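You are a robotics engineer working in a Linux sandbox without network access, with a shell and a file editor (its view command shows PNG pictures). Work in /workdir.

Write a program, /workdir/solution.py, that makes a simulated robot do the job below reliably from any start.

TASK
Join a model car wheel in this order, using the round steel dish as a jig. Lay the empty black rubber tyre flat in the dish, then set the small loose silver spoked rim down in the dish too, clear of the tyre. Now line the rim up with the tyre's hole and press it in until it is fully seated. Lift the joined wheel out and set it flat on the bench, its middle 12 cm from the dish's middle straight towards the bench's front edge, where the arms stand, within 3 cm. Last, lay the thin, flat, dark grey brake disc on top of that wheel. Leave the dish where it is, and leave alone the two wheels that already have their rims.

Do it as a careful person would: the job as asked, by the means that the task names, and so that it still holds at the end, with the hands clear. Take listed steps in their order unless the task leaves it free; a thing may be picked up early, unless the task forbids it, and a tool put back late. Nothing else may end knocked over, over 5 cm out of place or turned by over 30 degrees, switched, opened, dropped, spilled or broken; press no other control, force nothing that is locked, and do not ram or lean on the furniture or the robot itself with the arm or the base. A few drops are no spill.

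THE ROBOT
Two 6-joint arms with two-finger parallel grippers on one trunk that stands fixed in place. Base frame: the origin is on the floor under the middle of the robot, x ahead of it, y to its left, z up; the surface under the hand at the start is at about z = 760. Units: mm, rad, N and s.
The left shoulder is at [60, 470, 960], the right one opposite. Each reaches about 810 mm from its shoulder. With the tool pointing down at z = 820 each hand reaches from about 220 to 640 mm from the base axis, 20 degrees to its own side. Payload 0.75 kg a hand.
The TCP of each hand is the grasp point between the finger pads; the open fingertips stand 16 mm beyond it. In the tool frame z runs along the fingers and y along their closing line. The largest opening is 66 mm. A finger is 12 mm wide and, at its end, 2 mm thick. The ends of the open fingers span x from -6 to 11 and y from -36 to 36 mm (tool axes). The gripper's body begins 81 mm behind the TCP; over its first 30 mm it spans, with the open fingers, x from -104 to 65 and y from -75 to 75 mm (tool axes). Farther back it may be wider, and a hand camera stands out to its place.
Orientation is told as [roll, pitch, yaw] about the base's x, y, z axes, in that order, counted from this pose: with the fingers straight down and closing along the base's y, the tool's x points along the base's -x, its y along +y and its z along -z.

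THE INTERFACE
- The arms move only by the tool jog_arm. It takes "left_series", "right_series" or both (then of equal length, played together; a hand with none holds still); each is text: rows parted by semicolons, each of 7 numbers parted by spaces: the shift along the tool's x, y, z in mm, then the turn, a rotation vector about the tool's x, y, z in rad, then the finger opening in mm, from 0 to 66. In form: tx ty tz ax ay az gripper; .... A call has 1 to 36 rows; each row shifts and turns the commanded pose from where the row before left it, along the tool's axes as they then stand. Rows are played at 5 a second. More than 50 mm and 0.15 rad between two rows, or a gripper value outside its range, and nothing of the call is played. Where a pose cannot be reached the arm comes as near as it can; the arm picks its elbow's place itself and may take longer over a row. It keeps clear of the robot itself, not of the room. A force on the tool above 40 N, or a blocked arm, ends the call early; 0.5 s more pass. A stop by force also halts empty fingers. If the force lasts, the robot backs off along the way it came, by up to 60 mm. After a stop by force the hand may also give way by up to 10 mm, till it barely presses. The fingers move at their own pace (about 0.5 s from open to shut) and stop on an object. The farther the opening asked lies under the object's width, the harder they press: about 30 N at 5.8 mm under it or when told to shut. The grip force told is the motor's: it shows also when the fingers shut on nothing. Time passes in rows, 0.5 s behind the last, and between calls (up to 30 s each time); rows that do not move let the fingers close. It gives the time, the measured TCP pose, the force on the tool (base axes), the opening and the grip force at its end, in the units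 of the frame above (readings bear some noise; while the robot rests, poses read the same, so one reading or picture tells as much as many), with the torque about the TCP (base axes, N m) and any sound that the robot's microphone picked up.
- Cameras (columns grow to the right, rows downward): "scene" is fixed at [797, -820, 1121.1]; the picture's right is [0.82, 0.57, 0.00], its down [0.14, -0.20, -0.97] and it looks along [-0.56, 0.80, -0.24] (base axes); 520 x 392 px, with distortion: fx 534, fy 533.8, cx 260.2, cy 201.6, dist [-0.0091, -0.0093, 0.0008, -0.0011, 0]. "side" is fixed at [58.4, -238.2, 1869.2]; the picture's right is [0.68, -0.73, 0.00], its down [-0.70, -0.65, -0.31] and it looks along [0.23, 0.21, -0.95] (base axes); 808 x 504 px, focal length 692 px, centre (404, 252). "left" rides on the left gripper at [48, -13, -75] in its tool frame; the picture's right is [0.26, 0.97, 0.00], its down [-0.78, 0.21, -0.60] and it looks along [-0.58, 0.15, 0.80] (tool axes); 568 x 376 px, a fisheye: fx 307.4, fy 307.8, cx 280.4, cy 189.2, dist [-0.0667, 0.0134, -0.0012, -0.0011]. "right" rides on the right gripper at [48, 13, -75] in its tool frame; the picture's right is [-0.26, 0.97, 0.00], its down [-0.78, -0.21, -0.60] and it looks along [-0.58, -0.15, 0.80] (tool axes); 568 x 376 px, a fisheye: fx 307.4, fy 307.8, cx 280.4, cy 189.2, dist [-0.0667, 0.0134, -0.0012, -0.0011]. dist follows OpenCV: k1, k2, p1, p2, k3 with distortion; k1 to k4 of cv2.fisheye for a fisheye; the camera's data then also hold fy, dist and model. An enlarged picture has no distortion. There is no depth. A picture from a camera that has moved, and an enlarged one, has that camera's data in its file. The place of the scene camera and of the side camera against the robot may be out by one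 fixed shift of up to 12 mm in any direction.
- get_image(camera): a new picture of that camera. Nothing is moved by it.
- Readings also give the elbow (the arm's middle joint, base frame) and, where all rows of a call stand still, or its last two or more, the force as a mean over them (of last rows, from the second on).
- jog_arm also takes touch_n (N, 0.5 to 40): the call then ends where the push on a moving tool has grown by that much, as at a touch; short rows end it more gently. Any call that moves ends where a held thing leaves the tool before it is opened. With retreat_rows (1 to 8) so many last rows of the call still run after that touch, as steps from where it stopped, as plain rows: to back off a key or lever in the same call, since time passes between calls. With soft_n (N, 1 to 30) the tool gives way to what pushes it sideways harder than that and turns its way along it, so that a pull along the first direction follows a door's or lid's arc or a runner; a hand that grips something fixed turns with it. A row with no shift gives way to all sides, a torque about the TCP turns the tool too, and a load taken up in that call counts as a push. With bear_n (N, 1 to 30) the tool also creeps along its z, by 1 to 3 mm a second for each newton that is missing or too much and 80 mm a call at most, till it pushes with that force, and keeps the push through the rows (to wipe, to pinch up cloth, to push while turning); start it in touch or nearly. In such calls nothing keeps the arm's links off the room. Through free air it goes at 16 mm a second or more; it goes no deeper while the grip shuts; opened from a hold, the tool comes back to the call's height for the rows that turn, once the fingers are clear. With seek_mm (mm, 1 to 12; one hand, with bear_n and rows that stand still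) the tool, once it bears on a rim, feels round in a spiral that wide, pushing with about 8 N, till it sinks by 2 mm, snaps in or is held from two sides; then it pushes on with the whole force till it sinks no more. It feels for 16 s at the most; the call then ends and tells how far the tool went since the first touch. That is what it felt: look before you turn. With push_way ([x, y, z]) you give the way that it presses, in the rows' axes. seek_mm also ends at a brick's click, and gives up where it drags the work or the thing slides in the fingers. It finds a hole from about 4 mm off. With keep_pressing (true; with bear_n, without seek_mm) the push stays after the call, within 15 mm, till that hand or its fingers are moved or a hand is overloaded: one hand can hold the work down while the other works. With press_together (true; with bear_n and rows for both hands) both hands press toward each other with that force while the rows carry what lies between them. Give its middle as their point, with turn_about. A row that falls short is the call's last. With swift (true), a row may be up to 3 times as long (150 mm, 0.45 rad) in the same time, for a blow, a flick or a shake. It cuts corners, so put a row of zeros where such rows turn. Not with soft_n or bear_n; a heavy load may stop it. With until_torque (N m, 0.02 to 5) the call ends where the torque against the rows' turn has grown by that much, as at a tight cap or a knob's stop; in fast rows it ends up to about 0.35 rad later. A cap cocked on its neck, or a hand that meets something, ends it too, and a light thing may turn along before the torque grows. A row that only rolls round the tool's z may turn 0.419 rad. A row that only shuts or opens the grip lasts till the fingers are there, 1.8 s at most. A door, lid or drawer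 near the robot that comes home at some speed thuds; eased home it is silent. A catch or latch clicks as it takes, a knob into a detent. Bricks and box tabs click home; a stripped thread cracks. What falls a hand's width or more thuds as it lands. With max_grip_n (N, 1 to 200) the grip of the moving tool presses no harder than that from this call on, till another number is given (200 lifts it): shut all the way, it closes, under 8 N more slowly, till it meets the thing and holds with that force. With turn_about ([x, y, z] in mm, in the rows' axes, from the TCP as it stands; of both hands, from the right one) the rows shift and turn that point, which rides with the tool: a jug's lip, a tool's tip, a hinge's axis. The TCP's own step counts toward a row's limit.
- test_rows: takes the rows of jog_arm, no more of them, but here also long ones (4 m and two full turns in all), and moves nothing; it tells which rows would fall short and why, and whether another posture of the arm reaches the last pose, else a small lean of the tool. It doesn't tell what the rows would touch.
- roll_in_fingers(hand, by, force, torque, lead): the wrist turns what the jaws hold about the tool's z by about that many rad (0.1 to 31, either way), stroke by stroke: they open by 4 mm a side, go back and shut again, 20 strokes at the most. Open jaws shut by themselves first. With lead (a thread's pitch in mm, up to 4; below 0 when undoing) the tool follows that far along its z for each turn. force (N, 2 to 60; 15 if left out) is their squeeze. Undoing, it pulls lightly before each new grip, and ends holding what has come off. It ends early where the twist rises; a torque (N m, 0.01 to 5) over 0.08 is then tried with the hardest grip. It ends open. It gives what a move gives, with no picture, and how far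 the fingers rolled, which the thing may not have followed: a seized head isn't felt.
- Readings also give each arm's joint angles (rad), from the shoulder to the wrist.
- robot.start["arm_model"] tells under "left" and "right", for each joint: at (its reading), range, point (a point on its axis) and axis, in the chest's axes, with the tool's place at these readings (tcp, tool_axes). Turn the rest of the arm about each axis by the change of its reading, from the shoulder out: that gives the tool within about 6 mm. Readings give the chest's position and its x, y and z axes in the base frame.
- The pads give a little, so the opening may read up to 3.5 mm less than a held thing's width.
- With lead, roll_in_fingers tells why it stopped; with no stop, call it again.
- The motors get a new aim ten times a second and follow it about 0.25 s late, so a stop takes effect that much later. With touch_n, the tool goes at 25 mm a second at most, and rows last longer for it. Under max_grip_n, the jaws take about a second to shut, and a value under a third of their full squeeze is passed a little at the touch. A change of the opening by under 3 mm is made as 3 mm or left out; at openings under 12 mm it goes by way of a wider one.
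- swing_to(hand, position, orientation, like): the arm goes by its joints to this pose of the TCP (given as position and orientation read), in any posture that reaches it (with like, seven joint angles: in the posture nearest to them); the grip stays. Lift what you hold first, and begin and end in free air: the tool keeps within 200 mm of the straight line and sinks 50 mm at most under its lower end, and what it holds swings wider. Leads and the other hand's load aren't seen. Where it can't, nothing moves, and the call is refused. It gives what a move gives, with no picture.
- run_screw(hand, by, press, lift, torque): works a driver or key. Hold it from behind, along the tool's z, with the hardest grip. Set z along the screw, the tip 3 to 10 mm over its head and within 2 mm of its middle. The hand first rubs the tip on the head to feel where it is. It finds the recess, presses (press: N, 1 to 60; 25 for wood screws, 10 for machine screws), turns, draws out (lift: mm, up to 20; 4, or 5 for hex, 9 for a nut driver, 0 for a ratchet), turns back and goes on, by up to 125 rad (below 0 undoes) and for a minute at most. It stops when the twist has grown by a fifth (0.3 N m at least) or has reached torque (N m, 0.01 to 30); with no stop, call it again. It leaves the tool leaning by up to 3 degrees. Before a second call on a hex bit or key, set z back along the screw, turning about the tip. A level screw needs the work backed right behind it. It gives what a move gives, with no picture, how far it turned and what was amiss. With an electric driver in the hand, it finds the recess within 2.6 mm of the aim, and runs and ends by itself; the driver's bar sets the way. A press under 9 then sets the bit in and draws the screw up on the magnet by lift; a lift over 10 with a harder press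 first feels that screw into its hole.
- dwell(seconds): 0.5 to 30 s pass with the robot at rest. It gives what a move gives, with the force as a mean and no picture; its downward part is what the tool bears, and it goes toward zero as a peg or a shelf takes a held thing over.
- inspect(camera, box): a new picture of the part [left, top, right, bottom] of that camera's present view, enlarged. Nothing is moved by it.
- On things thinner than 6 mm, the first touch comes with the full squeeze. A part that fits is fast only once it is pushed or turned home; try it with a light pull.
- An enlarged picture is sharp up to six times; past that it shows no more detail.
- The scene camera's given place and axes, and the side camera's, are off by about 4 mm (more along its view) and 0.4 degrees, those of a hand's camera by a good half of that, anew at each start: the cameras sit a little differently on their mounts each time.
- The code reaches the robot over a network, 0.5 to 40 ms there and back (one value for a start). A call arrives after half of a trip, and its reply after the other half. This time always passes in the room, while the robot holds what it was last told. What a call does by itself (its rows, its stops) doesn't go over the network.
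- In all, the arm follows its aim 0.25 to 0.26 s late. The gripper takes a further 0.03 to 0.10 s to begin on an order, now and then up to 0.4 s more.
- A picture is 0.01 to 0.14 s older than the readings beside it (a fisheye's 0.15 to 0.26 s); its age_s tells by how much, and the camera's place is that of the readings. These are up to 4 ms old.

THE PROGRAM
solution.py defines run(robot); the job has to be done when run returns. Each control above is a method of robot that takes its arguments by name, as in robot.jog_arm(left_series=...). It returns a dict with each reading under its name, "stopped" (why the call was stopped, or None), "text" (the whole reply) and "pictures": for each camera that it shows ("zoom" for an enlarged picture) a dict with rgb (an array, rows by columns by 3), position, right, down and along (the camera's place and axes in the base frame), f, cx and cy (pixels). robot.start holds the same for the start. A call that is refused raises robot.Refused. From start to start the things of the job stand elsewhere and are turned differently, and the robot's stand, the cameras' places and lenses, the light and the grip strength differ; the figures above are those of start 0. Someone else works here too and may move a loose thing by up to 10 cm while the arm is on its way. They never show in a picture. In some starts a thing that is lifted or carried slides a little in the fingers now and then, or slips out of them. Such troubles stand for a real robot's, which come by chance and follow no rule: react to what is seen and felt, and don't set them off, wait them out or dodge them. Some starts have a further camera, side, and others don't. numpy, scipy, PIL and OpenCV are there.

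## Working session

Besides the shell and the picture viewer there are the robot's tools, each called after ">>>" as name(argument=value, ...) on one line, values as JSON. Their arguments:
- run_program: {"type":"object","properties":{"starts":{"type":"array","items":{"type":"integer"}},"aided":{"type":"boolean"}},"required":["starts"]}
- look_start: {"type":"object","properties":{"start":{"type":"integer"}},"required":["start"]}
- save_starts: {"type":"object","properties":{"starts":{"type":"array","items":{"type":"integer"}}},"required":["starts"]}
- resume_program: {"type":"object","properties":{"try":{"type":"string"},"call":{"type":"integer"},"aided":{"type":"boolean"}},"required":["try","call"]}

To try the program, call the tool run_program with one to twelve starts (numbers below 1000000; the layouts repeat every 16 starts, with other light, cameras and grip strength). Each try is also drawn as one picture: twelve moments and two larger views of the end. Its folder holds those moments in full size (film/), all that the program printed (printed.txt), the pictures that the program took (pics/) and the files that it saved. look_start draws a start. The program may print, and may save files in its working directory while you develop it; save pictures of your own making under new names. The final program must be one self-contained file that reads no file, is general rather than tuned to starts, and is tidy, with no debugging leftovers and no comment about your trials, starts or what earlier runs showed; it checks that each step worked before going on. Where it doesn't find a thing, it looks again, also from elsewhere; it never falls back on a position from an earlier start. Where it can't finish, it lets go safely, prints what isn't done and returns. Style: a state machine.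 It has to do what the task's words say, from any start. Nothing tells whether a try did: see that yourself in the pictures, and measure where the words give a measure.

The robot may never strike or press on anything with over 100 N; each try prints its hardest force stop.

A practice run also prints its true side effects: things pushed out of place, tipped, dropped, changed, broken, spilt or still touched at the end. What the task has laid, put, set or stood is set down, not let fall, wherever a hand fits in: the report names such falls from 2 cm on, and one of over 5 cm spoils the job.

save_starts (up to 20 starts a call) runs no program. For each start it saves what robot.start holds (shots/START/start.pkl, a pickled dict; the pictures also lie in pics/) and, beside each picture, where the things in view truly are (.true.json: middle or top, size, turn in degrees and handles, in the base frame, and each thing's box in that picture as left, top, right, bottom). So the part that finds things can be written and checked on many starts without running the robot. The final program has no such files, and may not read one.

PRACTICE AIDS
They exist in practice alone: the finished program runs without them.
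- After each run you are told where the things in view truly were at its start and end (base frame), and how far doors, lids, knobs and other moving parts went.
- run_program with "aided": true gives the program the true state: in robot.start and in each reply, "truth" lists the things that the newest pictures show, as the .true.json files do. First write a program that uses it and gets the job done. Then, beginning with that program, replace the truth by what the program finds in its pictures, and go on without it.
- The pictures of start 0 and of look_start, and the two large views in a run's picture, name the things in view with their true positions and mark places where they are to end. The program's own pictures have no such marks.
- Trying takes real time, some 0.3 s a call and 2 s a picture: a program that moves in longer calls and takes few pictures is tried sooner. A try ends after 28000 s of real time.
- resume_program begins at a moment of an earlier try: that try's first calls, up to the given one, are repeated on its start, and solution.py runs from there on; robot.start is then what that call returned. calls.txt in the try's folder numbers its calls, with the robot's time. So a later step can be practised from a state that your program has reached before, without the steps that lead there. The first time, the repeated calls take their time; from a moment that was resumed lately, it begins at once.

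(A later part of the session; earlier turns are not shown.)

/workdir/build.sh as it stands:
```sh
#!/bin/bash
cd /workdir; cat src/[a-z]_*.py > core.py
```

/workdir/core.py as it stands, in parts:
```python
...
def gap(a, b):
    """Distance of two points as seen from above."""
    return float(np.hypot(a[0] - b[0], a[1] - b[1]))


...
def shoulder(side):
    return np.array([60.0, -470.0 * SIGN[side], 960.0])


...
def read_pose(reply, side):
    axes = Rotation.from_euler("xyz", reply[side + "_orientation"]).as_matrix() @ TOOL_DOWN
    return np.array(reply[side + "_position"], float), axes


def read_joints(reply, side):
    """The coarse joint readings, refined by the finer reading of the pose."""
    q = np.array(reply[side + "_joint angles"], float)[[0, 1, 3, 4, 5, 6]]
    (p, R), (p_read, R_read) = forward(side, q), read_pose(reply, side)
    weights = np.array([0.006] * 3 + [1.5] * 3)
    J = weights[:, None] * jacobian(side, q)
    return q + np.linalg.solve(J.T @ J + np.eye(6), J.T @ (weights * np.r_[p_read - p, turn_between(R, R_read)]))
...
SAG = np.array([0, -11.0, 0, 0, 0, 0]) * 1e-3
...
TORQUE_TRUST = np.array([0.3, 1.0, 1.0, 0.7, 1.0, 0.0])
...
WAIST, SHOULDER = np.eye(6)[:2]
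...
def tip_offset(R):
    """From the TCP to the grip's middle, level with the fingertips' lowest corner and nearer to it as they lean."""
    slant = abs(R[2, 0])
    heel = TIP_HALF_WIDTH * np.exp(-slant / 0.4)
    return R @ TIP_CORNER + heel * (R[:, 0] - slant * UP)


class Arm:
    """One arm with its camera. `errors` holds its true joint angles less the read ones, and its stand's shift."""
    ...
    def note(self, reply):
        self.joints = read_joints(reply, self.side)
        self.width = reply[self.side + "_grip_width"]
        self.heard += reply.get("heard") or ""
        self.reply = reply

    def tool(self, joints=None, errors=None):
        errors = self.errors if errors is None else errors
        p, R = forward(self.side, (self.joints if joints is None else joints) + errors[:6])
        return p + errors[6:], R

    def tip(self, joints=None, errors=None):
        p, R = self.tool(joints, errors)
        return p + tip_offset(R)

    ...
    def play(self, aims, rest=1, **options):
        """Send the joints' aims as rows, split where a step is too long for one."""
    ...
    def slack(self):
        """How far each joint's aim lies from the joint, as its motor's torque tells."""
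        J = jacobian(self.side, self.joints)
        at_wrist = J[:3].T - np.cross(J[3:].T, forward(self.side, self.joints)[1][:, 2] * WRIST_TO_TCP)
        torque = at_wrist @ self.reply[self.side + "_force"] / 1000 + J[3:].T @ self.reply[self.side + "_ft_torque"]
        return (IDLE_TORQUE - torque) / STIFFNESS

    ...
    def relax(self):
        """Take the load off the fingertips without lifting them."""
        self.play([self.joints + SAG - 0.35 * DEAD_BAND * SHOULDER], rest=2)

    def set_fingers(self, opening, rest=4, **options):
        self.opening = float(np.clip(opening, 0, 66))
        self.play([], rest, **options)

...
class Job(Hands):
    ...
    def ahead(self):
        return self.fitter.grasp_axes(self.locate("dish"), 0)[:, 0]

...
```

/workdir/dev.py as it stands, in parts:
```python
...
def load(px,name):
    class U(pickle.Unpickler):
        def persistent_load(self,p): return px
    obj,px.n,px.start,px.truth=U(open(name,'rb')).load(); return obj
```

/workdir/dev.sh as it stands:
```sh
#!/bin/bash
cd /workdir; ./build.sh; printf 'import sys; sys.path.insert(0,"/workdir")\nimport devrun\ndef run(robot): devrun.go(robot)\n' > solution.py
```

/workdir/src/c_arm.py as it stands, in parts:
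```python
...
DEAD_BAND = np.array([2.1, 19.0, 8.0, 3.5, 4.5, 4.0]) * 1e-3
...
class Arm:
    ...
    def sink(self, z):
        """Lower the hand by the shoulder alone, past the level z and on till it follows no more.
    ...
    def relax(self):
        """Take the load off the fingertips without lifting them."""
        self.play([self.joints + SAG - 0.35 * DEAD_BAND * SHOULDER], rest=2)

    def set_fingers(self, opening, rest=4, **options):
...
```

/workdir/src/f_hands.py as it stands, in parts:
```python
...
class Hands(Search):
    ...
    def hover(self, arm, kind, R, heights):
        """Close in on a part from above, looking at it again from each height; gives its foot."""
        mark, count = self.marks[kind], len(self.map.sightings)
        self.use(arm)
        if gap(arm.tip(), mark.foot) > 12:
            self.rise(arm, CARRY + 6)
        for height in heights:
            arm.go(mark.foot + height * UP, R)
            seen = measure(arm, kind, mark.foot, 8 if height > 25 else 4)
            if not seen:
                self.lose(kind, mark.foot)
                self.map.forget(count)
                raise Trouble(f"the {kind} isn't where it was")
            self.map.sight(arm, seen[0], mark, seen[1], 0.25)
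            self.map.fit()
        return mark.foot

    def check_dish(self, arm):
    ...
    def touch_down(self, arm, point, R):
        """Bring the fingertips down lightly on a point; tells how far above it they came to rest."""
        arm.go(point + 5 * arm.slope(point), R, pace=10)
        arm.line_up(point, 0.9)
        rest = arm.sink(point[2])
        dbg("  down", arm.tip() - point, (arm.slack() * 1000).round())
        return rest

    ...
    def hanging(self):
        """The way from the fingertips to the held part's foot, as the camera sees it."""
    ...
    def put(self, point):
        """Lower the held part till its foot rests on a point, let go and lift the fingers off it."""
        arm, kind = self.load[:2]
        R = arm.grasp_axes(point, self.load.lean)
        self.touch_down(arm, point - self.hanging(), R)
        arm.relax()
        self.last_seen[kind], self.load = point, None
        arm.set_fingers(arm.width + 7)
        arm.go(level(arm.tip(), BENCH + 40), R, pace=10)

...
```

View /workdir/v/m.png

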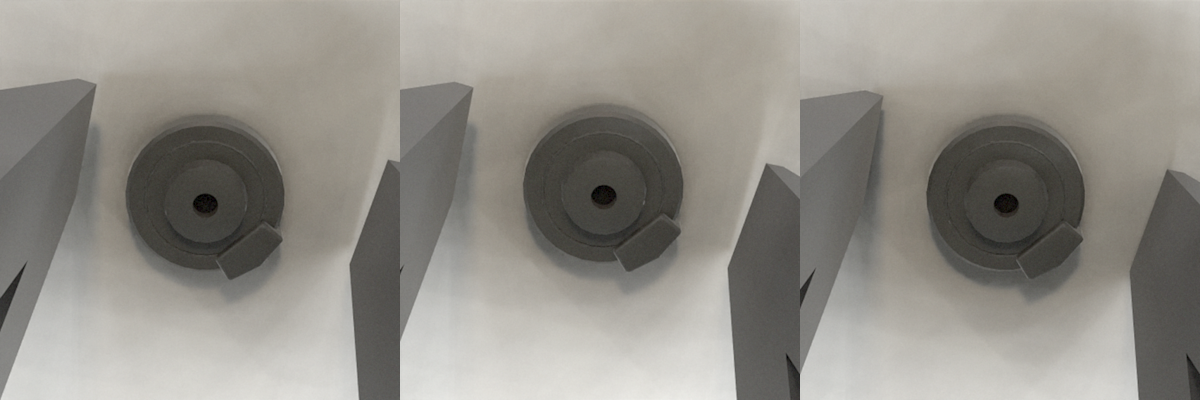

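```bash
cd /workdir && cat > solution.py <<'EOF'
import sys; sys.path.insert(0,"/workdir")
import core, numpy as np
from core import *
np.set_printoptions(precision=2,suppress=True,linewidth=200)
def run(robot):
    A=Arm.__new__(Arm); A.robot=robot; A.side='left'; A.errors=np.zeros(9); A.heard=''; A.note(robot.start); A.opening=24.5
    A.aim=A.joints+SAG+A.slack()*(TORQUE_TRUST>0)
    def show(t): print(t,A.tip(),(A.slack()*1000).round(),A.reply['left_force'],A.width)
    show('start'); print(A.joints, np.degrees(np.arccos(-A.tool()[1][2,2])))
    per=SHOULDER/gap(A.tip(),shoulder('left'))
    for k in range(8):
        A.play([A.aim+per*2],rest=2); show(k)
    A.relax(); show('relax'); A.set_fingers(7.5); show('shut')
EOF
```

```text
(no output)
```

>>> resume_program(try="024_start221", call=238, aided=true)

```text
start 221: the program ran to its end; ended at 323 s after 10 calls; force stops 0; side effects: brake disc is still touched; picture: runs/026_start221/film.png
truly, at the start (base frame, mm): front model tyre middle [359.0, -5.0, 765.0], turned -35.0 degrees; steel parts dish middle [481.0, -21.0, 768.0], turned -90.0 degrees; front silver model wheel middle [390.0, 150.0, 764.0], turned -90.0 degrees; bench front strip top [315.0, 100.0, 760.0], turned -90.0 degrees; grey brake disc middle [380.0, 35.0, 762.0], turned 164.0 degrees; steel tweezers middle [456.0, -200.0, 764.0], turned -90.0 degrees; tweezers leaf middle [452.0, -200.0, 763.0], turned to -0.0 degrees (shut 0.0, open 4.0); red cabin tub middle [506.0, 153.0, 771.0], turned -70.0 degrees; red car seat middle [625.0, 301.0, 771.0], turned -150.0 degrees; left-hand red intake duct middle [647.0, 265.0, 765.0], turned -52.0 degrees; black chassis pan middle [667.0, -55.0, 770.0],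 turned -90.0 degrees; small clear bag middle [630.0, 88.0, 763.0]; grey sanding stick middle [465.0, 500.0, 762.0], turned -86.0 degrees; kit box lid middle [595.0, -382.0, 780.0], turned 0.0 degrees; red headlamp cover pair middle [658.0, 76.0, 761.0], turned -99.0 degrees; instruction sheet middle [704.0, -187.0, 760.0], its own corners [[576.0, -96.0, 760.0], [575.0, -278.0, 760.0], [832.0, -278.0, 760.0], [833.0, -97.0, 760.0]], 100% lying open
truly, at the end (base frame, mm): front model tyre middle [363.0, -26.0, 765.0], turned -57.0 degrees; steel parts dish middle [482.0, -25.0, 768.0], turned -91.0 degrees; front silver model wheel middle [363.0, -26.0, 765.0], turned -108.0 degrees; bench front strip top [315.0, 100.0, 760.0], turned -90.0 degrees; grey brake disc middle [380.0, 35.0, 762.0], turned 172.0 degrees; red cabin tub middle [506.0, 153.0, 771.0], turned -70.0 degrees; steel tweezers middle [456.0, -200.0, 764.0], turned -90.0 degrees; tweezers leaf middle [452.0, -200.0, 763.0], turned to -0.0 degrees (shut 0.0, open 4.0); small clear bag middle [630.0, 88.0, 763.0]; red headlamp cover pair middle [658.0, 76.0, 761.0], turned -99.0 degrees; black chassis pan middle [667.0, -55.0, 770.0], turned -90.0 degrees; kit box lid middle [595.0, -382.0, 780.0], turned 0.0 degrees; toothpick middle [687.0, 80.0, 766.0], turned -171.0 degrees; red dashboard middle [693.0, 66.0, 769.0], turned -169.0 degrees; toothpick middle [698.0, 136.0, 761.0], turned -100.0 degrees; black rear subframe middle [727.0, 91.0, 762.0], turned -110.0 degrees
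truly, parts that move: tweezers leaf turns from 0 (shut) to 4 (open) degrees: -0 at the start, -0 to -0 on the way, -0 at the end
start [384.1   41.81 757.76] [-1. 32. -1.  2.  5. -4.] [-10.9, 13.6, 7.1] 24.0
[0.92 0.83 1.25 0.02 1.02 2.8 ] 2.9761505810494517
0 [384.17  41.84 757.83] [ 2. 40.  6. -1.  2. -8.] [-7.4, 10.4, 10.4] 24.0
1 [384.25  41.89 757.82] [ 1. 42.  3. -1.  5. -4.] [-11.0, 14.8, 10.4] 24.0
2 [384.45  41.84 757.83] [ 0. 59.  9.  9.  5.  2.] [-12.8, 16.7, 15.4] 23.8
3 [384.46  41.91 757.83] [ 1. 58. 14.  9. -0. -4.] [-7.2, 9.5, 16.5] 23.8
4 [384.54  41.86 757.86] [ 2. 67. 11.  8.  5. -2.] [-12.9, 17.6, 17.9] 23.5
5 [384.61  41.99 757.83] [ 2. 69. 30. 12. -4. -3.] [2.7, -2.5, 21.0] 23.5
6 [384.65  41.92 757.84] [  4.  68.  20.   1.   4. -11.] [-6.1, 9.5, 18.7] 23.5
7 [384.65  41.92 757.84] [  3.  71.  27.   3.  -3. -11.] [-0.7, 1.8, 21.4] 23.5
relax [384.07  41.85 757.55] [-2. -9. 10.  4. -4.  1.] [12.4, -17.0, -2.9] 24.0
shut [385.02  42.02 757.46] [-2.  2. 14.  1. -4.  2.] [12.1, -16.5, 0.4] 11.9
```

```bash
cd /workdir && cat > solution.py <<'EOF'
import sys; sys.path.insert(0,"/workdir")
import core, numpy as np
from core import *
np.set_printoptions(precision=2,suppress=True,linewidth=200)
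def run(robot):
    A=Arm.__new__(Arm); A.robot=robot; A.side='left'; A.errors=np.zeros(9); A.heard=''; A.note(robot.start); A.opening=7.5
    print('start',A.tip(),(A.slack()*1000).round(),A.reply['left_force'],A.width,A.reply['left_finger_force'],A.reply['left_orientation'],(A.joints*1000).round())
    robot.inspect(camera='left',box=[200,70,360,200])
    r=robot.dwell(seconds=1.5); A.note(r)
    print('later',A.tip(),A.width,A.reply['left_finger_force'])
    robot.inspect(camera='left',box=[200,70,360,200])
EOF
```

```text
(no output)
```

>>> resume_program(try="024_start221", call=241)

```text
start 221: the program ran to its end; ended at 316 s after 3 calls; force stops 0; side effects: none; picture: runs/027_start221/film.png
truly, at the start (base frame, mm): front model tyre middle [359.0, -5.0, 765.0], turned -35.0 degrees; steel parts dish middle [481.0, -21.0, 768.0], turned -90.0 degrees; front silver model wheel middle [390.0, 150.0, 764.0], turned -90.0 degrees; bench front strip top [315.0, 100.0, 760.0], turned -90.0 degrees; grey brake disc middle [380.0, 35.0, 762.0], turned 164.0 degrees; steel tweezers middle [456.0, -200.0, 764.0], turned -90.0 degrees; tweezers leaf middle [452.0, -200.0, 763.0], turned to -0.0 degrees (shut 0.0, open 4.0); red cabin tub middle [506.0, 153.0, 771.0], turned -70.0 degrees; red car seat middle [625.0, 301.0, 771.0], turned -150.0 degrees; left-hand red intake duct middle [647.0, 265.0, 765.0], turned -52.0 degrees; black chassis pan middle [667.0, -55.0, 770.0], turned -90.0 degrees; small clear bag middle [630.0, 88.0, 763.0]; grey sanding stick middle [465.0, 500.0, 762.0], turned -86.0 degrees; kit box lid middle [595.0, -382.0, 780.0], turned 0.0 degrees; red headlamp cover pair middle [658.0, 76.0, 761.0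], turned -99.0 degrees; instruction sheet middle [704.0, -187.0, 760.0], its own corners [[576.0, -96.0, 760.0], [575.0, -278.0, 760.0], [832.0, -278.0, 760.0], [833.0, -97.0, 760.0]], 100% lying open
truly, at the end (base frame, mm): front model tyre middle [363.0, -26.0, 765.0], turned -57.0 degrees; steel parts dish middle [482.0, -25.0, 768.0], turned -91.0 degrees; front silver model wheel middle [363.0, -26.0, 765.0], turned -108.0 degrees; bench front strip top [315.0, 100.0, 760.0], turned -90.0 degrees; grey brake disc middle [379.0, 35.0, 762.0], turned 164.0 degrees; red cabin tub middle [506.0, 153.0, 771.0], turned -70.0 degrees; steel tweezers middle [456.0, -200.0, 764.0], turned -90.0 degrees; tweezers leaf middle [452.0, -200.0, 763.0], turned to -0.0 degrees (shut 0.0, open 4.0); small clear bag middle [630.0, 88.0, 763.0]; red headlamp cover pair middle [658.0, 76.0, 761.0], turned -99.0 degrees; black chassis pan middle [667.0, -55.0, 770.0], turned -90.0 degrees; kit box lid middle [595.0, -382.0, 780.0], turned 0.0 degrees; toothpick middle [687.0, 80.0, 766.0], turned -171.0 degrees; red dashboard middle [693.0, 66.0, 769.0], turned -169.0 degrees; toothpick middle [698.0, 136.0, 761.0], turned -100.0 degrees; black rear subframe middle [727.0, 91.0, 762.0], turned -110.0 degrees
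truly, parts that move: tweezers leaf turns from 0 (shut) to 4 (open) degrees: -0 at the start, -0 to -0 on the way, -0 at the end
start [383.76  40.42 759.88] [ 0. -4. -1.  3. -4.  3.] [2.5, -3.0, -1.8] 8.1 0.0 [-0.002, 0.05, 1.893] [ 918.  830. 1237.   17. 1027. 2803.]
later [383.74  40.28 760.06] 8.1 0.1
```

```bash
cd /workdir && cat > t_relax.py <<'EOF'
import glob,re,pickle,sys,numpy as np
from core import *
np.set_printoptions(precision=1,suppress=True,linewidth=200)
R=[];N=[]
for d in sorted(glob.glob('runs/0*_start*')):
    if not sys.argv[1]<=d[5:8]<=sys.argv[2]: continue
    try: E={e['n']:e for e in pickle.load(open(d+'/log.pkl','rb'))}; L=open(d+'/log.txt').read().split('\n')
    except Exception: continue
    for i,l in enumerate(L):
        m=re.match(r'\[(\d+)\]\s+down',l)
        if not m: continue
        n=int(m[1]); e=E[n]; s='left' if 'left_series' in e['kw'] else 'right'
        tip=lambda e:(lambda p,Rm:p+tip_offset(Rm))(*read_pose(e['r'],s))
        g=next((x for x in L[i+1:i+12] if ' grip ' in x or 'down' in x or 'STATE' in x),'')
        if n+1 in E and E[n+1]['name']=='jog_arm' and ' grip ' in g:
            k=int(re.match(r'\[(\d+)\]',g)[1]); kind=g.split()[2]
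            R.append((tip(E[n+1])[2]-tip(e)[2],tip(E[k])[2]-tip(e)[2],(read_joints(E[n+1]['r'],s)-read_joints(e['r'],s))*1000,kind,g.split()[3],d[5:],n))
        k=n
        while E[k]['name']=='jog_arm' and k>n-9:
            a,b=E[k-1],E[k]; k-=1
            if b['kw'].get(s+'_series','').count(';')==1 and a['name']=='jog_arm': N.append((read_joints(b['r'],s)-read_joints(a['r'],s))*1000)
R.sort(key=lambda r:-r[0]); print(len(R),np.percentile([r[0] for r in R],[0,10,50,90,97,100]))
for r in R[:12]: print('%.2f %.2f'%r[:2],*r[2:])
N=np.abs(N); print('nudges',len(N)); print(np.percentile(N[:,[2,3,5]],[50,75,90,97,100],axis=0).T)
EOF
python3 t_relax.py 019 025
```

```text
116 [-0.3 -0.1  0.1  0.5  1.5  2.9]
2.91 2.82 [ -1.2   0.9 -11.4   0.9   5.4  -1.2] tyre 24.40 020_start24 136
2.40 3.20 [-0.1  0.1 -8.8 -2.4  6.8 -0.2] tyre 25.50 020_start17 50
2.09 8.83 [-0.2  0.2 -8.5 -7.5  7.6  4.9] rim 8.10 020_start27 114
1.70 2.00 [  0.2   2.  -10.5  -3.1  12.8   2.9] tyre 24.60 022_start10 259
1.30 1.71 [-0.6 -1.5 -2.   2.7  6.4 -1.2] tyre 25.40 020_start20 128
1.12 2.03 [-0.1  0.3 -4.1  5.6  4.6 -2.7] tyre 24.40 020_start27 194
1.10 1.50 [-0.2  1.  -5.9  2.6  4.6 -0.4] rim 14.00 022_start15 151
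0.74 4.07 [-0.5  0.4 -1.2  9.1 -1.7 -6.6] rim 14.10 021_start43 120
0.60 0.80 [-0.2  1.7 -5.8  2.7  7.3 -0.3] tyre 25.50 022_start14 148
0.51 0.70 [-0.4  0.2 -1.3  4.2 -0.9  0.8] tyre 24.80 022_start12 148
0.50 8.41 [-0.3 -0.4 -0.8 -0.  -0.3 -0.1] rim 14.00 020_start17 96
0.50 0.60 [ 0.3 -0.7 -0.1 -2.2 -4.7  0.3] tyre 25.50 021_start33 51
nudges 194
[[ 0.7  1.5  3.2  5.8 13.5]
 [ 0.9  2.3  4.3  6.9 11.5]
 [ 1.3  3.2  5.3  7.8 12.8]]
```

```bash
cd /workdir && python3 - <<'EOF'
def sub(f,a,b):
    s=open(f).read(); assert s.count(a)==1,(f,a,s.count(a)); open(f,'w').write(s.replace(a,b))
C,F='src/c_arm.py','src/f_hands.py'
sub(C,'''        """Take the load off the fingertips without lifting them."""
        self.play([self.joints + SAG - 0.35 * DEAD_BAND * SHOULDER], rest=2)
''','''        """Take the load off the fingertips. A joint that slides then has its true aim a dead band ahead."""
        before = self.joints
        self.play([before + SAG - 0.35 * DEAD_BAND * SHOULDER], rest=2)
        slid = self.joints - before
        self.aim = np.where(np.abs(slid) > 0.004, self.joints + SAG + np.sign(slid) * DEAD_BAND, self.aim)

    def rest_lightly(self):
        """Relax after a landing, and land again where that lifts the fingertips."""
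        for _ in range(2):
            z = self.tip()[2]
            self.relax()
            dbg("    lifted", self.tip()[2] - z)
            if self.tip()[2] < z + 0.5:
                break
            self.sink(z)
''')
sub(F,'''            self.map.fit()
        arm.relax()
''','''            self.map.fit()
        arm.rest_lightly()
''')
sub(F,'''        self.touch_down(arm, point - self.hanging(), R)
        arm.relax()
''','''        self.touch_down(arm, point - self.hanging(), R)
        arm.rest_lightly()
''')
EOF
./dev.sh; cat solution.py
```

```text
import sys; sys.path.insert(0,"/workdir")
import devrun
def run(robot): devrun.go(robot)
```

>>> run_program(starts=[17,24,27,20,221,43], aided=true)

```text
start 17: the program ran to its end; ended at 261 s after 209 calls; force stops 0; side effects: none; picture: runs/028_start17/film.png
truly, at the start (base frame, mm): front model tyre middle [284.0, 70.0, 765.0], turned -80.0 degrees; steel parts dish middle [490.0, -72.0, 768.0], turned -90.0 degrees; front silver model wheel middle [390.0, 100.0, 764.0], turned -90.0 degrees; bench front strip top [315.0, 50.0, 760.0], turned -90.0 degrees; grey brake disc middle [436.0, -157.0, 762.0], turned 32.0 degrees; steel tweezers middle [456.0, -250.0, 764.0], turned -90.0 degrees; tweezers leaf middle [451.0, -250.0, 763.0], turned to -0.0 degrees (shut 0.0, open 4.0); red cabin tub middle [506.0, 102.0, 771.0], turned -70.0 degrees; black chassis pan middle [667.0, -105.0, 770.0], turned -90.0 degrees; red car seat middle [625.0, 251.0, 771.0], turned -150.0 degrees; small clear bag middle [630.0, 38.0, 763.0]; left-hand red intake duct middle [647.0, 215.0, 765.0], turned -52.0 degrees; grey sanding stick middle [465.0, 450.0, 762.0], turned -86.0 degrees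; kit box lid middle [595.0, -432.0, 780.0], turned 0.0 degrees; red headlamp cover pair middle [658.0, 25.0, 761.0], turned -99.0 degrees
truly, at the end (base frame, mm): front model tyre middle [371.0, -72.0, 765.0], turned -96.0 degrees; steel parts dish middle [491.0, -71.0, 768.0], turned -90.0 degrees; front silver model wheel middle [371.0, -72.0, 765.0], turned -99.0 degrees; bench front strip top [315.0, 50.0, 760.0], turned -90.0 degrees; grey brake disc middle [371.0, -72.0, 771.0], turned 44.0 degrees; tweezers leaf middle [451.0, -250.0, 763.0], turned to -0.0 degrees (shut 0.0, open 4.0); steel tweezers middle [456.0, -250.0, 764.0], turned -90.0 degrees; grey sanding stick middle [465.0, 450.0, 762.0], turned -86.0 degrees; kit box lid middle [595.0, -432.0, 780.0], turned 0.0 degrees; red cabin tub middle [506.0, 102.0, 771.0], turned -70.0 degrees; red car seat middle [625.0, 251.0, 771.0], turned -150.0 degrees; steel paint stirrer middle [532.0, 628.0, 761.0], turned 0.0 degrees; left-hand red intake duct middle [647.0, 215.0, 765.0], turned -52.0 degrees; blue decal card middle [675.0, 425.0, 760.0], turned -90.0 degrees; open kit box middle [385.0, -715.0, 784.0], turned 180.0 degrees; yellow cement brush middle [551.0, 656.0, 763.0], turned 3.0 degrees
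truly, parts that move: tweezers leaf turns from 0 (shut) to 4 (open) degrees: -0 at the start, -0 to -0 on the way, -0 at the end
Done.

start 24: the program ran to its end; ended at 262 s after 201 calls; force stops 0; side effects: none; picture: runs/028_start24/film.png
truly, at the start (base frame, mm): front model tyre middle [342.0, 35.0, 765.0], turned -12.0 degrees; steel parts dish middle [465.0, 24.0, 768.0], turned -90.0 degrees; front silver model wheel middle [390.0, 150.0, 764.0], turned -90.0 degrees; bench front strip top [315.0, 100.0, 760.0], turned -90.0 degrees; grey brake disc middle [367.0, -185.0, 762.0], turned 113.0 degrees; steel tweezers middle [456.0, -200.0, 764.0], turned -90.0 degrees; tweezers leaf middle [451.0, -200.0, 763.0], turned to -0.0 degrees (shut 0.0, open 4.0); red cabin tub middle [506.0, 152.0, 771.0], turned -70.0 degrees; small clear bag middle [630.0, 88.0, 763.0]; red car seat middle [625.0, 301.0, 771.0], turned -150.0 degrees; red headlamp cover pair middle [658.0, 75.0, 761.0], turned -99.0 degrees; black chassis pan middle [667.0, -55.0, 770.0], turned -90.0 degrees; left-hand red intake duct middle [647.0, 265.0, 765.0], turned -52.0 degrees; kit box lid middle [595.0, -382.0, 780.0], turned 0.0 degrees; toothpick middle [687.0, 80.0, 766.0], turned -171.0 degrees; toothpick middle [698.0, 136.0, 761.0], turned -100.0 degrees
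truly, at the end (base frame, mm): front model tyre middle [348.0, 24.0, 765.0], turned -10.0 degrees; steel parts dish middle [466.0, 27.0, 768.0], turned -89.0 degrees; front silver model wheel middle [348.0, 24.0, 765.0], turned -111.0 degrees; bench front strip top [315.0, 100.0, 760.0], turned -90.0 degrees; grey brake disc middle [349.0, 23.0, 771.0], turned 133.0 degrees; tweezers leaf middle [451.0, -200.0, 763.0], turned to -0.0 degrees (shut 0.0, open 4.0); steel tweezers middle [456.0, -200.0, 764.0], turned -90.0 degrees; grey sanding stick middle [465.0, 500.0, 762.0], turned -86.0 degrees; kit box lid middle [595.0, -382.0, 780.0], turned 0.0 degrees; red cabin tub middle [506.0, 152.0, 771.0], turned -70.0 degrees; red car seat middle [625.0, 301.0, 771.0], turned -150.0 degrees; clear window piece middle [438.0, -639.0, 767.0], turned -170.0 degrees; open kit box middle [385.0, -665.0, 784.0], turned 180.0 degrees; left-hand red intake duct middle [647.0, 265.0, 765.0], turned -52.0 degrees; rear silver model wheel middle [413.0, -687.0, 767.0], turned -90.0 degrees; red body shell middle [345.0, -711.0, 782.0], turned -92.0 degrees
truly, parts that move: tweezers leaf turns from 0 (shut) to 4 (open) degrees: -0 at the start, -0 to -0 on the way, -0 at the end
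Done.

start 27: the program ran to its end; ended at 315 s after 239 calls; force stops 0; side effects: none; picture: runs/028_start27/film.png
truly, at the start (base frame, mm): front model tyre middle [418.0, -16.0, 765.0], turned 4.0 degrees; steel parts dish middle [538.0, -13.0, 768.0], turned -90.0 degrees; front silver model wheel middle [440.0, 150.0, 764.0], turned -90.0 degrees; bench front strip top [365.0, 100.0, 760.0], turned -90.0 degrees; grey brake disc middle [342.0, -112.0, 762.0], turned -14.0 degrees; tweezers leaf middle [501.0, -200.0, 763.0], turned to -0.0 degrees (shut 0.0, open 4.0); steel tweezers middle [506.0, -200.0, 764.0], turned -90.0 degrees; red cabin tub middle [556.0, 152.0, 771.0], turned -70.0 degrees; kit box lid middle [645.0, -382.0, 780.0], turned 0.0 degrees; black chassis pan middle [717.0, -55.0, 770.0], turned -90.0 degrees; instruction sheet middle [754.0, -187.0, 760.0], its own corners [[626.0, -96.0, 760.0], [625.0, -278.0, 760.0], [882.0, -279.0, 760.0], [883.0, -97.0, 760.0]], 100% lying open; small clear bag middle [680.0, 88.0, 763.0]
truly, at the end (base frame, mm): front model tyre middle [417.0, -12.0, 765.0], turned -3.0 degrees; steel parts dish middle [537.0, -16.0, 768.0], turned -91.0 degrees; front silver model wheel middle [417.0, -12.0, 765.0], turned -111.0 degrees; bench front strip top [365.0, 100.0, 760.0], turned -90.0 degrees; grey brake disc middle [417.0, -12.0, 771.0], turned -14.0 degrees; tweezers leaf middle [501.0, -200.0, 763.0], turned to -0.0 degrees (shut 0.0, open 4.0); steel tweezers middle [506.0, -200.0, 764.0], turned -90.0 degrees; grey sanding stick middle [515.0, 500.0, 762.0], turned -86.0 degrees; kit box lid middle [645.0, -382.0, 780.0], turned 0.0 degrees; red cabin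 tub middle [556.0, 152.0, 771.0], turned -70.0 degrees; clear window piece middle [488.0, -639.0, 767.0], turned -170.0 degrees; open kit box middle [435.0, -665.0, 784.0], turned 180.0 degrees; red body shell middle [395.0, -711.0, 782.0], turned -92.0 degrees; red car seat middle [675.0, 301.0, 771.0], turned -150.0 degrees; rear model tyre middle [463.0, -687.0, 767.0], turned -90.0 degrees; left-hand red intake duct middle [697.0, 265.0, 765.0], turned -52.0 degrees
truly, parts that move: tweezers leaf turns from 0 (shut) to 4 (open) degrees: -0 at the start, -0 to -0 on the way, -0 at the end
Done.

start 20: the program ran to its end; ended at 261 s after 201 calls; force stops 0; side effects: none; picture: runs/028_start20/film.png
truly, at the start (base frame, mm): front model tyre middle [352.0, 19.0, 765.0], turned -127.0 degrees; steel parts dish middle [473.0, -11.0, 768.0], turned -90.0 degrees; front silver model wheel middle [390.0, 100.0, 764.0], turned -90.0 degrees; bench front strip top [315.0, 50.0, 760.0], turned -90.0 degrees; grey brake disc middle [347.0, -200.0, 762.0], turned 117.0 degrees; tweezers leaf middle [451.0, -250.0, 763.0], turned to -0.0 degrees (shut 0.0, open 4.0); steel tweezers middle [456.0, -250.0, 764.0], turned -90.0 degrees; red cabin tub middle [506.0, 102.0, 771.0], turned -70.0 degrees; kit box lid middle [595.0, -432.0, 780.0], turned 0.0 degrees; black chassis pan middle [667.0, -105.0, 770.0], turned -90.0 degrees; red car seat middle [625.0, 251.0, 771.0], turned -150.0 degrees; instruction sheet middle [704.0, -237.0, 760.0], its own corners [[576.0, -146.0, 760.0], [575.0, -328.0, 760.0], [832.0, -329.0, 760.0], [833.0, -147.0, 760.0]], 100% lying open; small clear bag middle [630.0, 38.0, 763.0]; left-hand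 red intake duct middle [647.0, 215.0, 765.0], turned -52.0 degrees; model engine middle [718.0, -107.0, 774.0], turned -90.0 degrees; red headlamp cover pair middle [658.0, 25.0, 761.0], turned -99.0 degrees
truly, at the end (base frame, mm): front model tyre middle [354.0, -13.0, 765.0], turned -128.0 degrees; steel parts dish middle [471.0, -11.0, 768.0], turned -90.0 degrees; front silver model wheel middle [354.0, -13.0, 765.0], turned -92.0 degrees; bench front strip top [315.0, 50.0, 760.0], turned -90.0 degrees; grey brake disc middle [354.0, -12.0, 771.0], turned 131.0 degrees; tweezers leaf middle [451.0, -250.0, 763.0], turned to -0.0 degrees (shut 0.0, open 4.0); steel tweezers middle [456.0, -250.0, 764.0], turned -90.0 degrees; grey sanding stick middle [465.0, 450.0, 762.0], turned -86.0 degrees; kit box lid middle [595.0, -432.0, 780.0], turned 0.0 degrees; red cabin tub middle [506.0, 102.0, 771.0], turned -70.0 degrees; red car seat middle [625.0, 251.0, 771.0], turned -150.0 degrees; left-hand red intake duct middle [647.0, 215.0, 765.0], turned -52.0 degrees; clear window piece middle [438.0, -689.0, 767.0], turned -170.0 degrees; steel paint stirrer middle [532.0, 628.0, 761.0], turned 0.0 degrees; blue decal card middle [675.0, 425.0, 760.0], turned -90.0 degrees; open kit box middle [385.0, -715.0, 784.0], turned 180.0 degrees
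truly, parts that move: tweezers leaf turns from 0 (shut) to 4 (open) degrees: -0 at the start, -0 to -0 on the way, -0 at the end
Done.

start 221: the program ran to its end; ended at 343 s after 255 calls; force stops 0; side effects: none; picture: runs/028_start221/film.png
truly, at the start (base frame, mm): front model tyre middle [359.0, -5.0, 765.0], turned -35.0 degrees; steel parts dish middle [481.0, -21.0, 768.0], turned -90.0 degrees; front silver model wheel middle [390.0, 150.0, 764.0], turned -90.0 degrees; bench front strip top [315.0, 100.0, 760.0], turned -90.0 degrees; grey brake disc middle [380.0, 35.0, 762.0], turned 164.0 degrees; steel tweezers middle [456.0, -200.0, 764.0], turned -90.0 degrees; tweezers leaf middle [452.0, -200.0, 763.0], turned to -0.0 degrees (shut 0.0, open 4.0); red cabin tub middle [506.0, 153.0, 771.0], turned -70.0 degrees; red car seat middle [625.0, 301.0, 771.0], turned -150.0 degrees; left-hand red intake duct middle [647.0, 265.0, 765.0], turned -52.0 degrees; black chassis pan middle [667.0, -55.0, 770.0], turned -90.0 degrees; small clear bag middle [630.0, 88.0, 763.0]; grey sanding stick middle [465.0, 500.0, 762.0], turned -86.0 degrees; kit box lid middle [595.0, -382.0, 780.0], turned 0.0 degrees; red headlamp cover pair middle [658.0, 76.0, 761.0], turned -99.0 degrees; instruction sheet middle [704.0, -187.0, 760.0], its own corners [[576.0, -96.0, 760.0], [575.0, -278.0, 760.0], [832.0, -278.0, 760.0], [833.0, -97.0, 760.0]], 100% lying open
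truly, at the end (base frame, mm): front model tyre middle [361.0, -24.0, 765.0], turned -35.0 degrees; steel parts dish middle [481.0, -23.0, 768.0], turned -90.0 degrees; front silver model wheel middle [361.0, -24.0, 765.0], turned -109.0 degrees; bench front strip top [315.0, 100.0, 760.0], turned -90.0 degrees; grey brake disc middle [362.0, -21.0, 771.0], turned 165.0 degrees; tweezers leaf middle [452.0, -200.0, 763.0], turned to -0.0 degrees (shut 0.0, open 4.0); steel tweezers middle [456.0, -200.0, 764.0], turned -90.0 degrees; grey sanding stick middle [465.0, 500.0, 762.0], turned -86.0 degrees; kit box lid middle [595.0, -382.0, 780.0], turned 0.0 degrees; red cabin tub middle [506.0, 153.0, 771.0], turned -70.0 degrees; red car seat middle [625.0, 301.0, 771.0], turned -150.0 degrees; clear window piece middle [438.0, -639.0, 767.0], turned -170.0 degrees; open kit box middle [385.0, -665.0, 784.0], turned -180.0 degrees; left-hand red intake duct middle [647.0, 265.0, 765.0], turned -52.0 degrees; red body shell middle [345.0, -710.0, 782.0], turned -92.0 degrees; rear silver model wheel middle [413.0, -687.0, 767.0], turned -90.0 degrees
truly, parts that move: tweezers leaf turns from 0 (shut) to 4 (open) degrees: -0 at the start, -0 to -0 on the way, -0 at the end
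Setback: stopped in row 5 (left hand): the held thing left the tool; the commanded pose is now the measured one
Done.

start 43: the program ran to its end; ended at 302 s after 225 calls; force stops 1, the hardest at 40 N; side effects: none; picture: runs/028_start43/film.png
truly, at the start (base frame, mm): front model tyre middle [418.0, -16.0, 765.0], turned 4.0 degrees; steel parts dish middle [538.0, -13.0, 768.0], turned -90.0 degrees; front silver model wheel middle [440.0, 150.0, 764.0], turned -90.0 degrees; bench front strip top [365.0, 100.0, 760.0], turned -90.0 degrees; grey brake disc middle [342.0, -112.0, 762.0], turned -14.0 degrees; red cabin tub middle [556.0, 153.0, 771.0], turned -70.0 degrees; tweezers leaf middle [502.0, -200.0, 763.0], turned to -0.0 degrees (shut 0.0, open 4.0); steel tweezers middle [506.0, -200.0, 764.0], turned -90.0 degrees; small clear bag middle [680.0, 88.0, 763.0]; red car seat middle [675.0, 301.0, 771.0], turned -150.0 degrees; red headlamp cover pair middle [708.0, 76.0, 761.0], turned -99.0 degrees; left-hand red intake duct middle [697.0, 265.0, 765.0], turned -52.0 degrees; toothpick middle [748.0, 136.0, 761.0], turned -100.0 degrees; red dashboard middle [743.0, 66.0, 769.0], turned -169.0 degrees; black rear subframe middle [777.0, 91.0, 762.0], turned -110.0 degrees; black chassis pan middle [717.0, -55.0, 770.0], turned -90.0 degrees
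truly, at the end (base frame, mm): front model tyre middle [418.0, -18.0, 765.0], turned 5.0 degrees; steel parts dish middle [538.0, -18.0, 768.0], turned -88.0 degrees; front silver model wheel middle [418.0, -18.0, 765.0], turned -103.0 degrees; bench front strip top [365.0, 100.0, 760.0], turned -90.0 degrees; grey brake disc middle [419.0, -19.0, 771.0], turned -15.0 degrees; tweezers leaf middle [502.0, -200.0, 763.0], turned to -0.0 degrees (shut 0.0, open 4.0); steel tweezers middle [506.0, -200.0, 764.0], turned -90.0 degrees; grey sanding stick middle [515.0, 500.0, 762.0], turned -86.0 degrees; kit box lid middle [645.0, -382.0, 780.0], turned 0.0 degrees; red cabin tub middle [556.0, 153.0, 771.0], turned -70.0 degrees; clear window piece middle [488.0, -639.0, 767.0], turned -170.0 degrees; open kit box middle [435.0, -665.0, 784.0], turned -180.0 degrees; red car seat middle [675.0, 301.0, 771.0], turned -150.0 degrees; red body shell middle [395.0, -710.0, 782.0], turned -92.0 degrees; rear silver model wheel middle [463.0, -687.0, 767.0], turned -90.0 degrees; rear model tyre middle [463.0, -687.0, 767.0], turned -90.0 degrees
truly, parts that move: tweezers leaf turns from 0 (shut) to 4 (open) degrees: -0 at the start, -0 to -0 on the way, -0 at the end
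Done.
```

```bash
cd /workdir && for d in runs/028_start*; do echo $d $(grep lifted $d/log.txt | awk '{printf "%s ",$3}'); done; grep -B14 -A6 TROUBLE runs/028_start221/log.txt | cut -c1-160
```

```text
runs/028_start17 1.31 0.07 0.38 0.25 0.46 0.37 2.08 0.52 0.24 0.37 0.23
runs/028_start20 0.37 1.01 0.22 0.36 0.54 0.38 0.29 0.35 0.33 0.29 0.18
runs/028_start221 0.03 0.39 -0.20 -0.09 -0.01 0.72 0.33 0.29 0.14 0.10 -0.22 -0.03 0.22
runs/028_start24 -0.14 -0.09 0.04 1.34 -0.11 0.02 0.29 -0.11 0.49 0.09
runs/028_start27 0.83 0.30 0.73 2.32 0.04 0.86 1.16 0.27 0.14 0.35 0.08 0.84 0.24 0.17 0.24
runs/028_start43 0.58 0.33 0.69 6.66 0.00 -0.20 0.11 0.11 0.32 1.42 0.35 0.36 0.15 0.06
[193]    measure band [-0.3 -0.3 0.0] 0.52
[197]     sink 0.26 -0.30 26.26
[197]   down [-0.3 0.9 -0.3] [5.0 26.0 3.0 -4.0 3.0 -4.0]
[198]     lifted 0.10
[201]    measure band [-0.7 -0.1 0.0] 0.75
[201]   truth wheel rim-tyre [0.0 0.0 0.0] disc-tyre [19.0 59.0 -3.0] tyre-dish [-120.0 -1.0 -3.0] dish [481.0 -23.0 768.0] tilt (0 0 0)
[201] STATE lay_disc
[204]    measure disc [-0.3 0.0 0.0] 0.82 1.00
[206]    measure disc [-0.2 0.5 0.0] 0.90 1.00
[213]     sink 0.24 0.18 34.61
[213]   down [0.6 0.1 0.2] [1.0 35.0 11.0 2.0 0.0 -4.0]
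[214]     lifted -0.22
[215]    measure disc [0.0 0.0 0.0] 0.77 1.00
[216]   grip disc 11.70
[219] TROUBLE stopped in row 5 (left hand): the held thing left the tool; the commanded pose is now the measured one
[219]   truth trouble rim-tyre [0.0 0.0 0.0] disc-tyre [7.0 27.0 -3.0] tyre-dish [-120.0 -1.0 -3.0] dish [481.0 -23.0 768.0] tilt (0 0 0)
[220] STATE set_wheel
[220]   truth wheel rim-tyre [0.0 0.0 0.0] disc-tyre [7.0 27.0 -3.0] tyre-dish [-120.0 -1.0 -3.0] dish [481.0 -23.0 768.0] tilt (0 0 0)
[220] STATE lay_disc
[222] look left [330.0 -30.0 880.0] True ((disc [374.0 -0.0]) (tyre [367.0 -27.0]) (rim [374.0 -1.0]) (dish [486.0 -27.0]))
[223]    measure disc [-0.3 0.2 0.0] 0.85 1.00
```

```bash
cd /workdir && python3 - <<'EOF'
import pickle,numpy as np,glob,re
from core import *
np.set_printoptions(precision=1,suppress=True,linewidth=200)
for e in pickle.load(open('runs/028_start221/log.pkl','rb')):
    if 213<=e['n']<=220 and e['name']=='jog_arm':
        r=e['r']; p,R=read_pose(r,'left'); print(e['n'],r['time'],p+tip_offset(R),'lean %.0f'%np.degrees(np.arccos(-R[2,2])),'w',r['left_grip_width'],r['left_finger_force'],'disc',e['truth']['disc']['centre'],e['truth']['disc'].get('tilt'),r.get('heard'))
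print('disc grips: run, hand, lean, width at grip / next calls, force')
for d in sorted(glob.glob('runs/02[0158]_start*')+glob.glob('runs/019*')):
    E={e['n']:e for e in pickle.load(open(d+'/log.pkl','rb'))}
    for l in open(d+'/log.txt'):
        m=re.match(r'\[(\d+)\]\s+grip disc',l)
        if m:
            n=int(m[1]); s='left' if 'left_series' in E[n]['kw'] else 'right'; R=read_pose(E[n]['r'],s)[1]
            J=[E[k]['r'] for k in range(n,n+4) if E[k]['name']=='jog_arm']
            print(d[5:],s[0],'%.0f'%np.degrees(np.arccos(-R[2,2])),[r[s+'_grip_width'] for r in J],J[0][s+'_finger_force'],'SLIP' if any(r['stopped'] for r in J) else '')
EOF
grep -B7 -A8 "lifted 6.66" runs/028_start43/log.txt | cut -c1-120
```

```text
213 279.3 [385.   42.2 758. ] lean 3 w 24.0 0.1 disc [380.0, 35.0, 762.0] 0 None
214 280.9 [384.9  42.1 757.8] lean 3 w 24.0 0.2 disc [380.0, 35.0, 762.0] 0 None
216 283.1 [384.9  42.1 758. ] lean 3 w 11.7 23.3 disc [380.0, 35.0, 762.0] 3 None
217 285.1 [384.9  42.9 782.1] lean 3 w 11.7 22.7 disc [380.0, 36.0, 787.0] 3 None
218 286.6 [384.1  44.1 790. ] lean 3 w 11.7 22.8 disc [380.0, 37.0, 794.0] 3 None
219 288.5 [367.5 -11.9 783.9] lean 3 w 7.9 0.1 disc [368.0, 3.0, 762.0] 0 None
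220 290.3 [367.8 -11.5 801.2] lean 3 w 7.9 0.1 disc [368.0, 3.0, 762.0] 0 None
disc grips: run, hand, lean, width at grip / next calls, force
019_start10 r 7 [11.8, 6.0, 8.0, 66.0] 18.8 SLIP
019_start10 r 7 [11.8, 11.8, 11.8] 19.6 
019_start12 r 1 [11.9, 11.9, 11.9] 19.7 
019_start14 r 3 [12.0, 12.0, 12.0] 20.0 
019_start15 r 5 [11.8, 11.8, 11.8, 11.8] 21.1 
019_start8 r 3 [11.7, 11.7, 11.7] 20.1 
019_start9 r 4 [12.0, 12.0, 12.0] 13.1 
020_start20 r 1 [11.7, 11.7, 11.7] 26.1 
020_start22 r 3 [11.9, 11.9, 11.9] 17.7 
020_start24 r 3 [11.5, 11.5, 11.5] 31.0 
020_start27 r 5 [11.6, 11.6, 11.6] 25.1 
020_start8 r 1 [11.7, 11.7, 11.7] 20.1 
021_start17 r 2 [11.8, 11.8, 11.8, 11.8] 19.7 
021_start27 r 4 [11.7, 11.7, 11.7] 25.6 
021_start33 r 2 [11.7, 11.7, 11.7] 32.9 
021_start43 r 5 [11.8, 11.8, 11.8] 19.4 
025_start221 l 2 [11.9, 11.9, 11.9, 11.9] 23.6 
028_start17 r 2 [11.8, 11.8, 11.8, 11.8] 19.2 
028_start20 r 1 [11.7, 11.7, 11.7, 11.7] 24.9 
028_start221 l 3 [11.7, 11.7, 11.7, 7.9] 23.3 SLIP
028_start221 r 0 [11.7, 11.7, 11.7, 11.7] 22.5 
028_start24 r 3 [11.5, 11.5, 11.5] 30.9 
028_start27 r 5 [11.6, 11.6, 11.6] 26.0 
028_start43 r 4 [11.8, 11.8, 11.8] 19.1 
[55]   grip tyre 25.10
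[59]    measure dish [-0.2 0.6 0.0] 0.56 0.56
[60]    measure band [-1.3 -2.3 0.0] 0.51
[65]     sink 0.27 0.29 28.93
[65]   down [0.7 -0.2 0.3] [-4.0 29.0 4.0 -0.0 -3.0 1.0]
[66]     lifted 0.69
[68]     sink 0.05 0.09 29.69
[69]     lifted 6.66
[71]     sink -0.69 -0.69 35.89
[74]    measure band [2.9 4.2 0.0] 0.66
[74] STATE set_rim
[74] carry rim left [443.4 146.2 760.0] [435.3 0.0 760.0] 10.00
[78]    measure rim [-0.5 -0.4 0.0] 0.79
[80]    measure rim [0.5 0.1 0.0] 0.44
[83]     sink -0.79 -0.82 36.93
[83]   down [0.8 -0.4 -0.8] [2.0 37.0 9.0 8.0 4.0 5.0]
```

```bash
cd /workdir && cat > t_lift.py <<'EOF'
import pickle,numpy as np,glob,re,sys
from core import *
np.set_printoptions(precision=0,suppress=True,linewidth=200)
for d in sorted(glob.glob('runs/%s_start*'%sys.argv[1])):
    E={e['n']:e for e in pickle.load(open(d+'/log.pkl','rb'))}; skip=0
    for l in open(d+'/log.txt'):
        m=re.match(r'\[(\d+)\]\s+lifted (\S+)',l)
        if m and float(m[2])>.5 and int(m[1])>skip:
            n=int(m[1]); s='left' if 'left_series' in E[n]['kw'] else 'right'; skip=n+6
            out=[]
            for k in range(n,n+5):
                if E[k]['name']!='jog_arm': break
                a,b=E[k-1]['r'],E[k]['r']; tip=lambda r:(lambda p,R:p+tip_offset(R))(*read_pose(r,s))
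                dq=(read_joints(b,s)-read_joints(a,s))*1000
                out.append('%s dz%.1f dxy%.1f'%(' '.join('%d'%round(x) for x in dq),(tip(b)-tip(a))[2],gap(tip(b),tip(a))))
            print(d[5:],n,'w%.0f'%E[n]['r'][s+'_grip_width'],' | '.join(out))
EOF
python3 t_lift.py 028
```

```text
028_start17 50 w38 0 0 -5 -4 4 0 dz1.3 dxy1.1 | 1 3 -2 0 6 0 dz-1.4 dxy0.9 | 0 2 -4 -1 4 1 dz-0.0 dxy0.1 | 0 -1 1 -2 6 -1 dz0.1 dxy1.6
028_start17 155 w35 0 0 -7 0 7 0 dz2.1 dxy0.8 | 0 1 5 0 -13 0 dz-2.0 dxy0.8 | 0 0 1 0 -2 0 dz-0.2 dxy0.2 | 0 -8 14 0 -14 -1 dz0.5 dxy0.2 | 0 3 -5 0 2 0 dz-0.4 dxy0.4
028_start20 62 w25 -1 0 -6 -2 10 1 dz0.9 dxy0.6 | 0 1 3 1 -14 4 dz-0.9 dxy1.6 | 0 0 0 1 0 0 dz0.0 dxy0.1 | 0 -1 0 -6 -2 10 dz0.1 dxy1.1 | 0 -1 7 2 -16 0 dz-0.3 dxy1.0
028_start20 87 w14 0 -1 0 0 -1 -1 dz0.6 dxy0.4 | 0 0 1 0 -4 1 dz-0.4 dxy0.1 | 0 -1 1 0 -2 0 dz0.0 dxy0.1 | 0 0 -1 0 -1 0 dz0.4 dxy0.7 | 0 -1 1 0 -2 0 dz0.2 dxy0.2
028_start221 120 w14 -1 0 -3 4 3 -2 dz0.7 dxy0.5 | 0 3 -3 -4 0 0 dz-0.6 dxy1.1 | 0 1 0 1 -3 0 dz-0.1 dxy0.6 | 0 0 -2 -5 0 0 dz0.3 dxy1.2 | 0 0 0 0 0 0 dz0.0 dxy0.1
028_start24 90 w14 0 1 -7 0 4 0 dz1.4 dxy1.0 | 0 0 5 0 -5 0 dz-1.8 dxy0.7 | 0 -2 4 1 -4 1 dz0.1 dxy0.1 | 0 -3 7 1 -7 -1 dz-0.1 dxy0.4 | 0 -1 1 -1 -3 0 dz0.1 dxy0.5
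028_start27 52 w38 2 -1 0 4 -1 -11 dz0.8 dxy1.0 | 0 2 -1 0 -2 7 dz-0.9 dxy0.3 | 0 1 -1 -4 1 4 dz-0.0 dxy0.1 | 0 0 0 1 0 8 dz0.3 dxy0.2
028_start27 65 w25 1 0 -2 -1 2 2 dz0.7 dxy0.4 | -1 1 1 8 -3 -9 dz-0.6 dxy0.3 | 1 0 0 -4 -1 2 dz-0.0 dxy0.1 | 0 0 -8 -1 8 -1 dz2.4 dxy1.1 | -1 3 3 3 -8 -2 dz-2.4 dxy0.7
028_start27 93 w14 0 0 -4 -2 1 0 dz0.8 dxy1.0 | -1 1 3 7 -12 -5 dz-1.0 dxy1.5 | 0 0 0 0 -1 0 dz0.0 dxy0.2 | 0 0 -4 -1 -3 -1 dz1.1 dxy1.9 | 0 0 4 2 -11 -1 dz-0.9 dxy0.8
028_start27 203 w25 3 -2 0 -7 -2 2 dz0.8 dxy1.2 | 1 1 0 -1 -5 13 dz-0.1 dxy0.5 | -1 1 2 22 -2 -20 dz-0.6 dxy0.3 | 0 0 0 -1 1 6 dz0.2 dxy0.1 | 0 0 0 3 0 -4 dz0.3 dxy0.2
028_start43 50 w38 0 0 -1 10 1 -9 dz0.5 dxy0.8 | 0 1 0 -7 -1 3 dz-0.5 dxy0.4 | 2 0 0 -9 -3 16 dz0.0 dxy0.3 | 0 0 -1 3 3 -7 dz0.4 dxy0.3
028_start43 66 w25 0 -1 -4 -8 9 6 dz0.7 dxy0.8 | 0 5 -5 5 -9 -6 dz-0.6 dxy2.3 | 0 2 -3 2 0 0 dz0.0 dxy0.6 | 0 1 -18 0 -4 0 dz6.7 dxy5.6 | -2 5 16 17 -15 -12 dz-7.3 dxy2.5
028_start43 180 w35 0 0 -5 1 3 -2 dz1.4 dxy0.8 | 0 2 2 0 -5 -1 dz-1.6 dxy0.5 | 0 0 1 2 -2 -1 dz-0.2 dxy0.2 | 0 -1 0 0 1 1 dz0.4 dxy0.2
```

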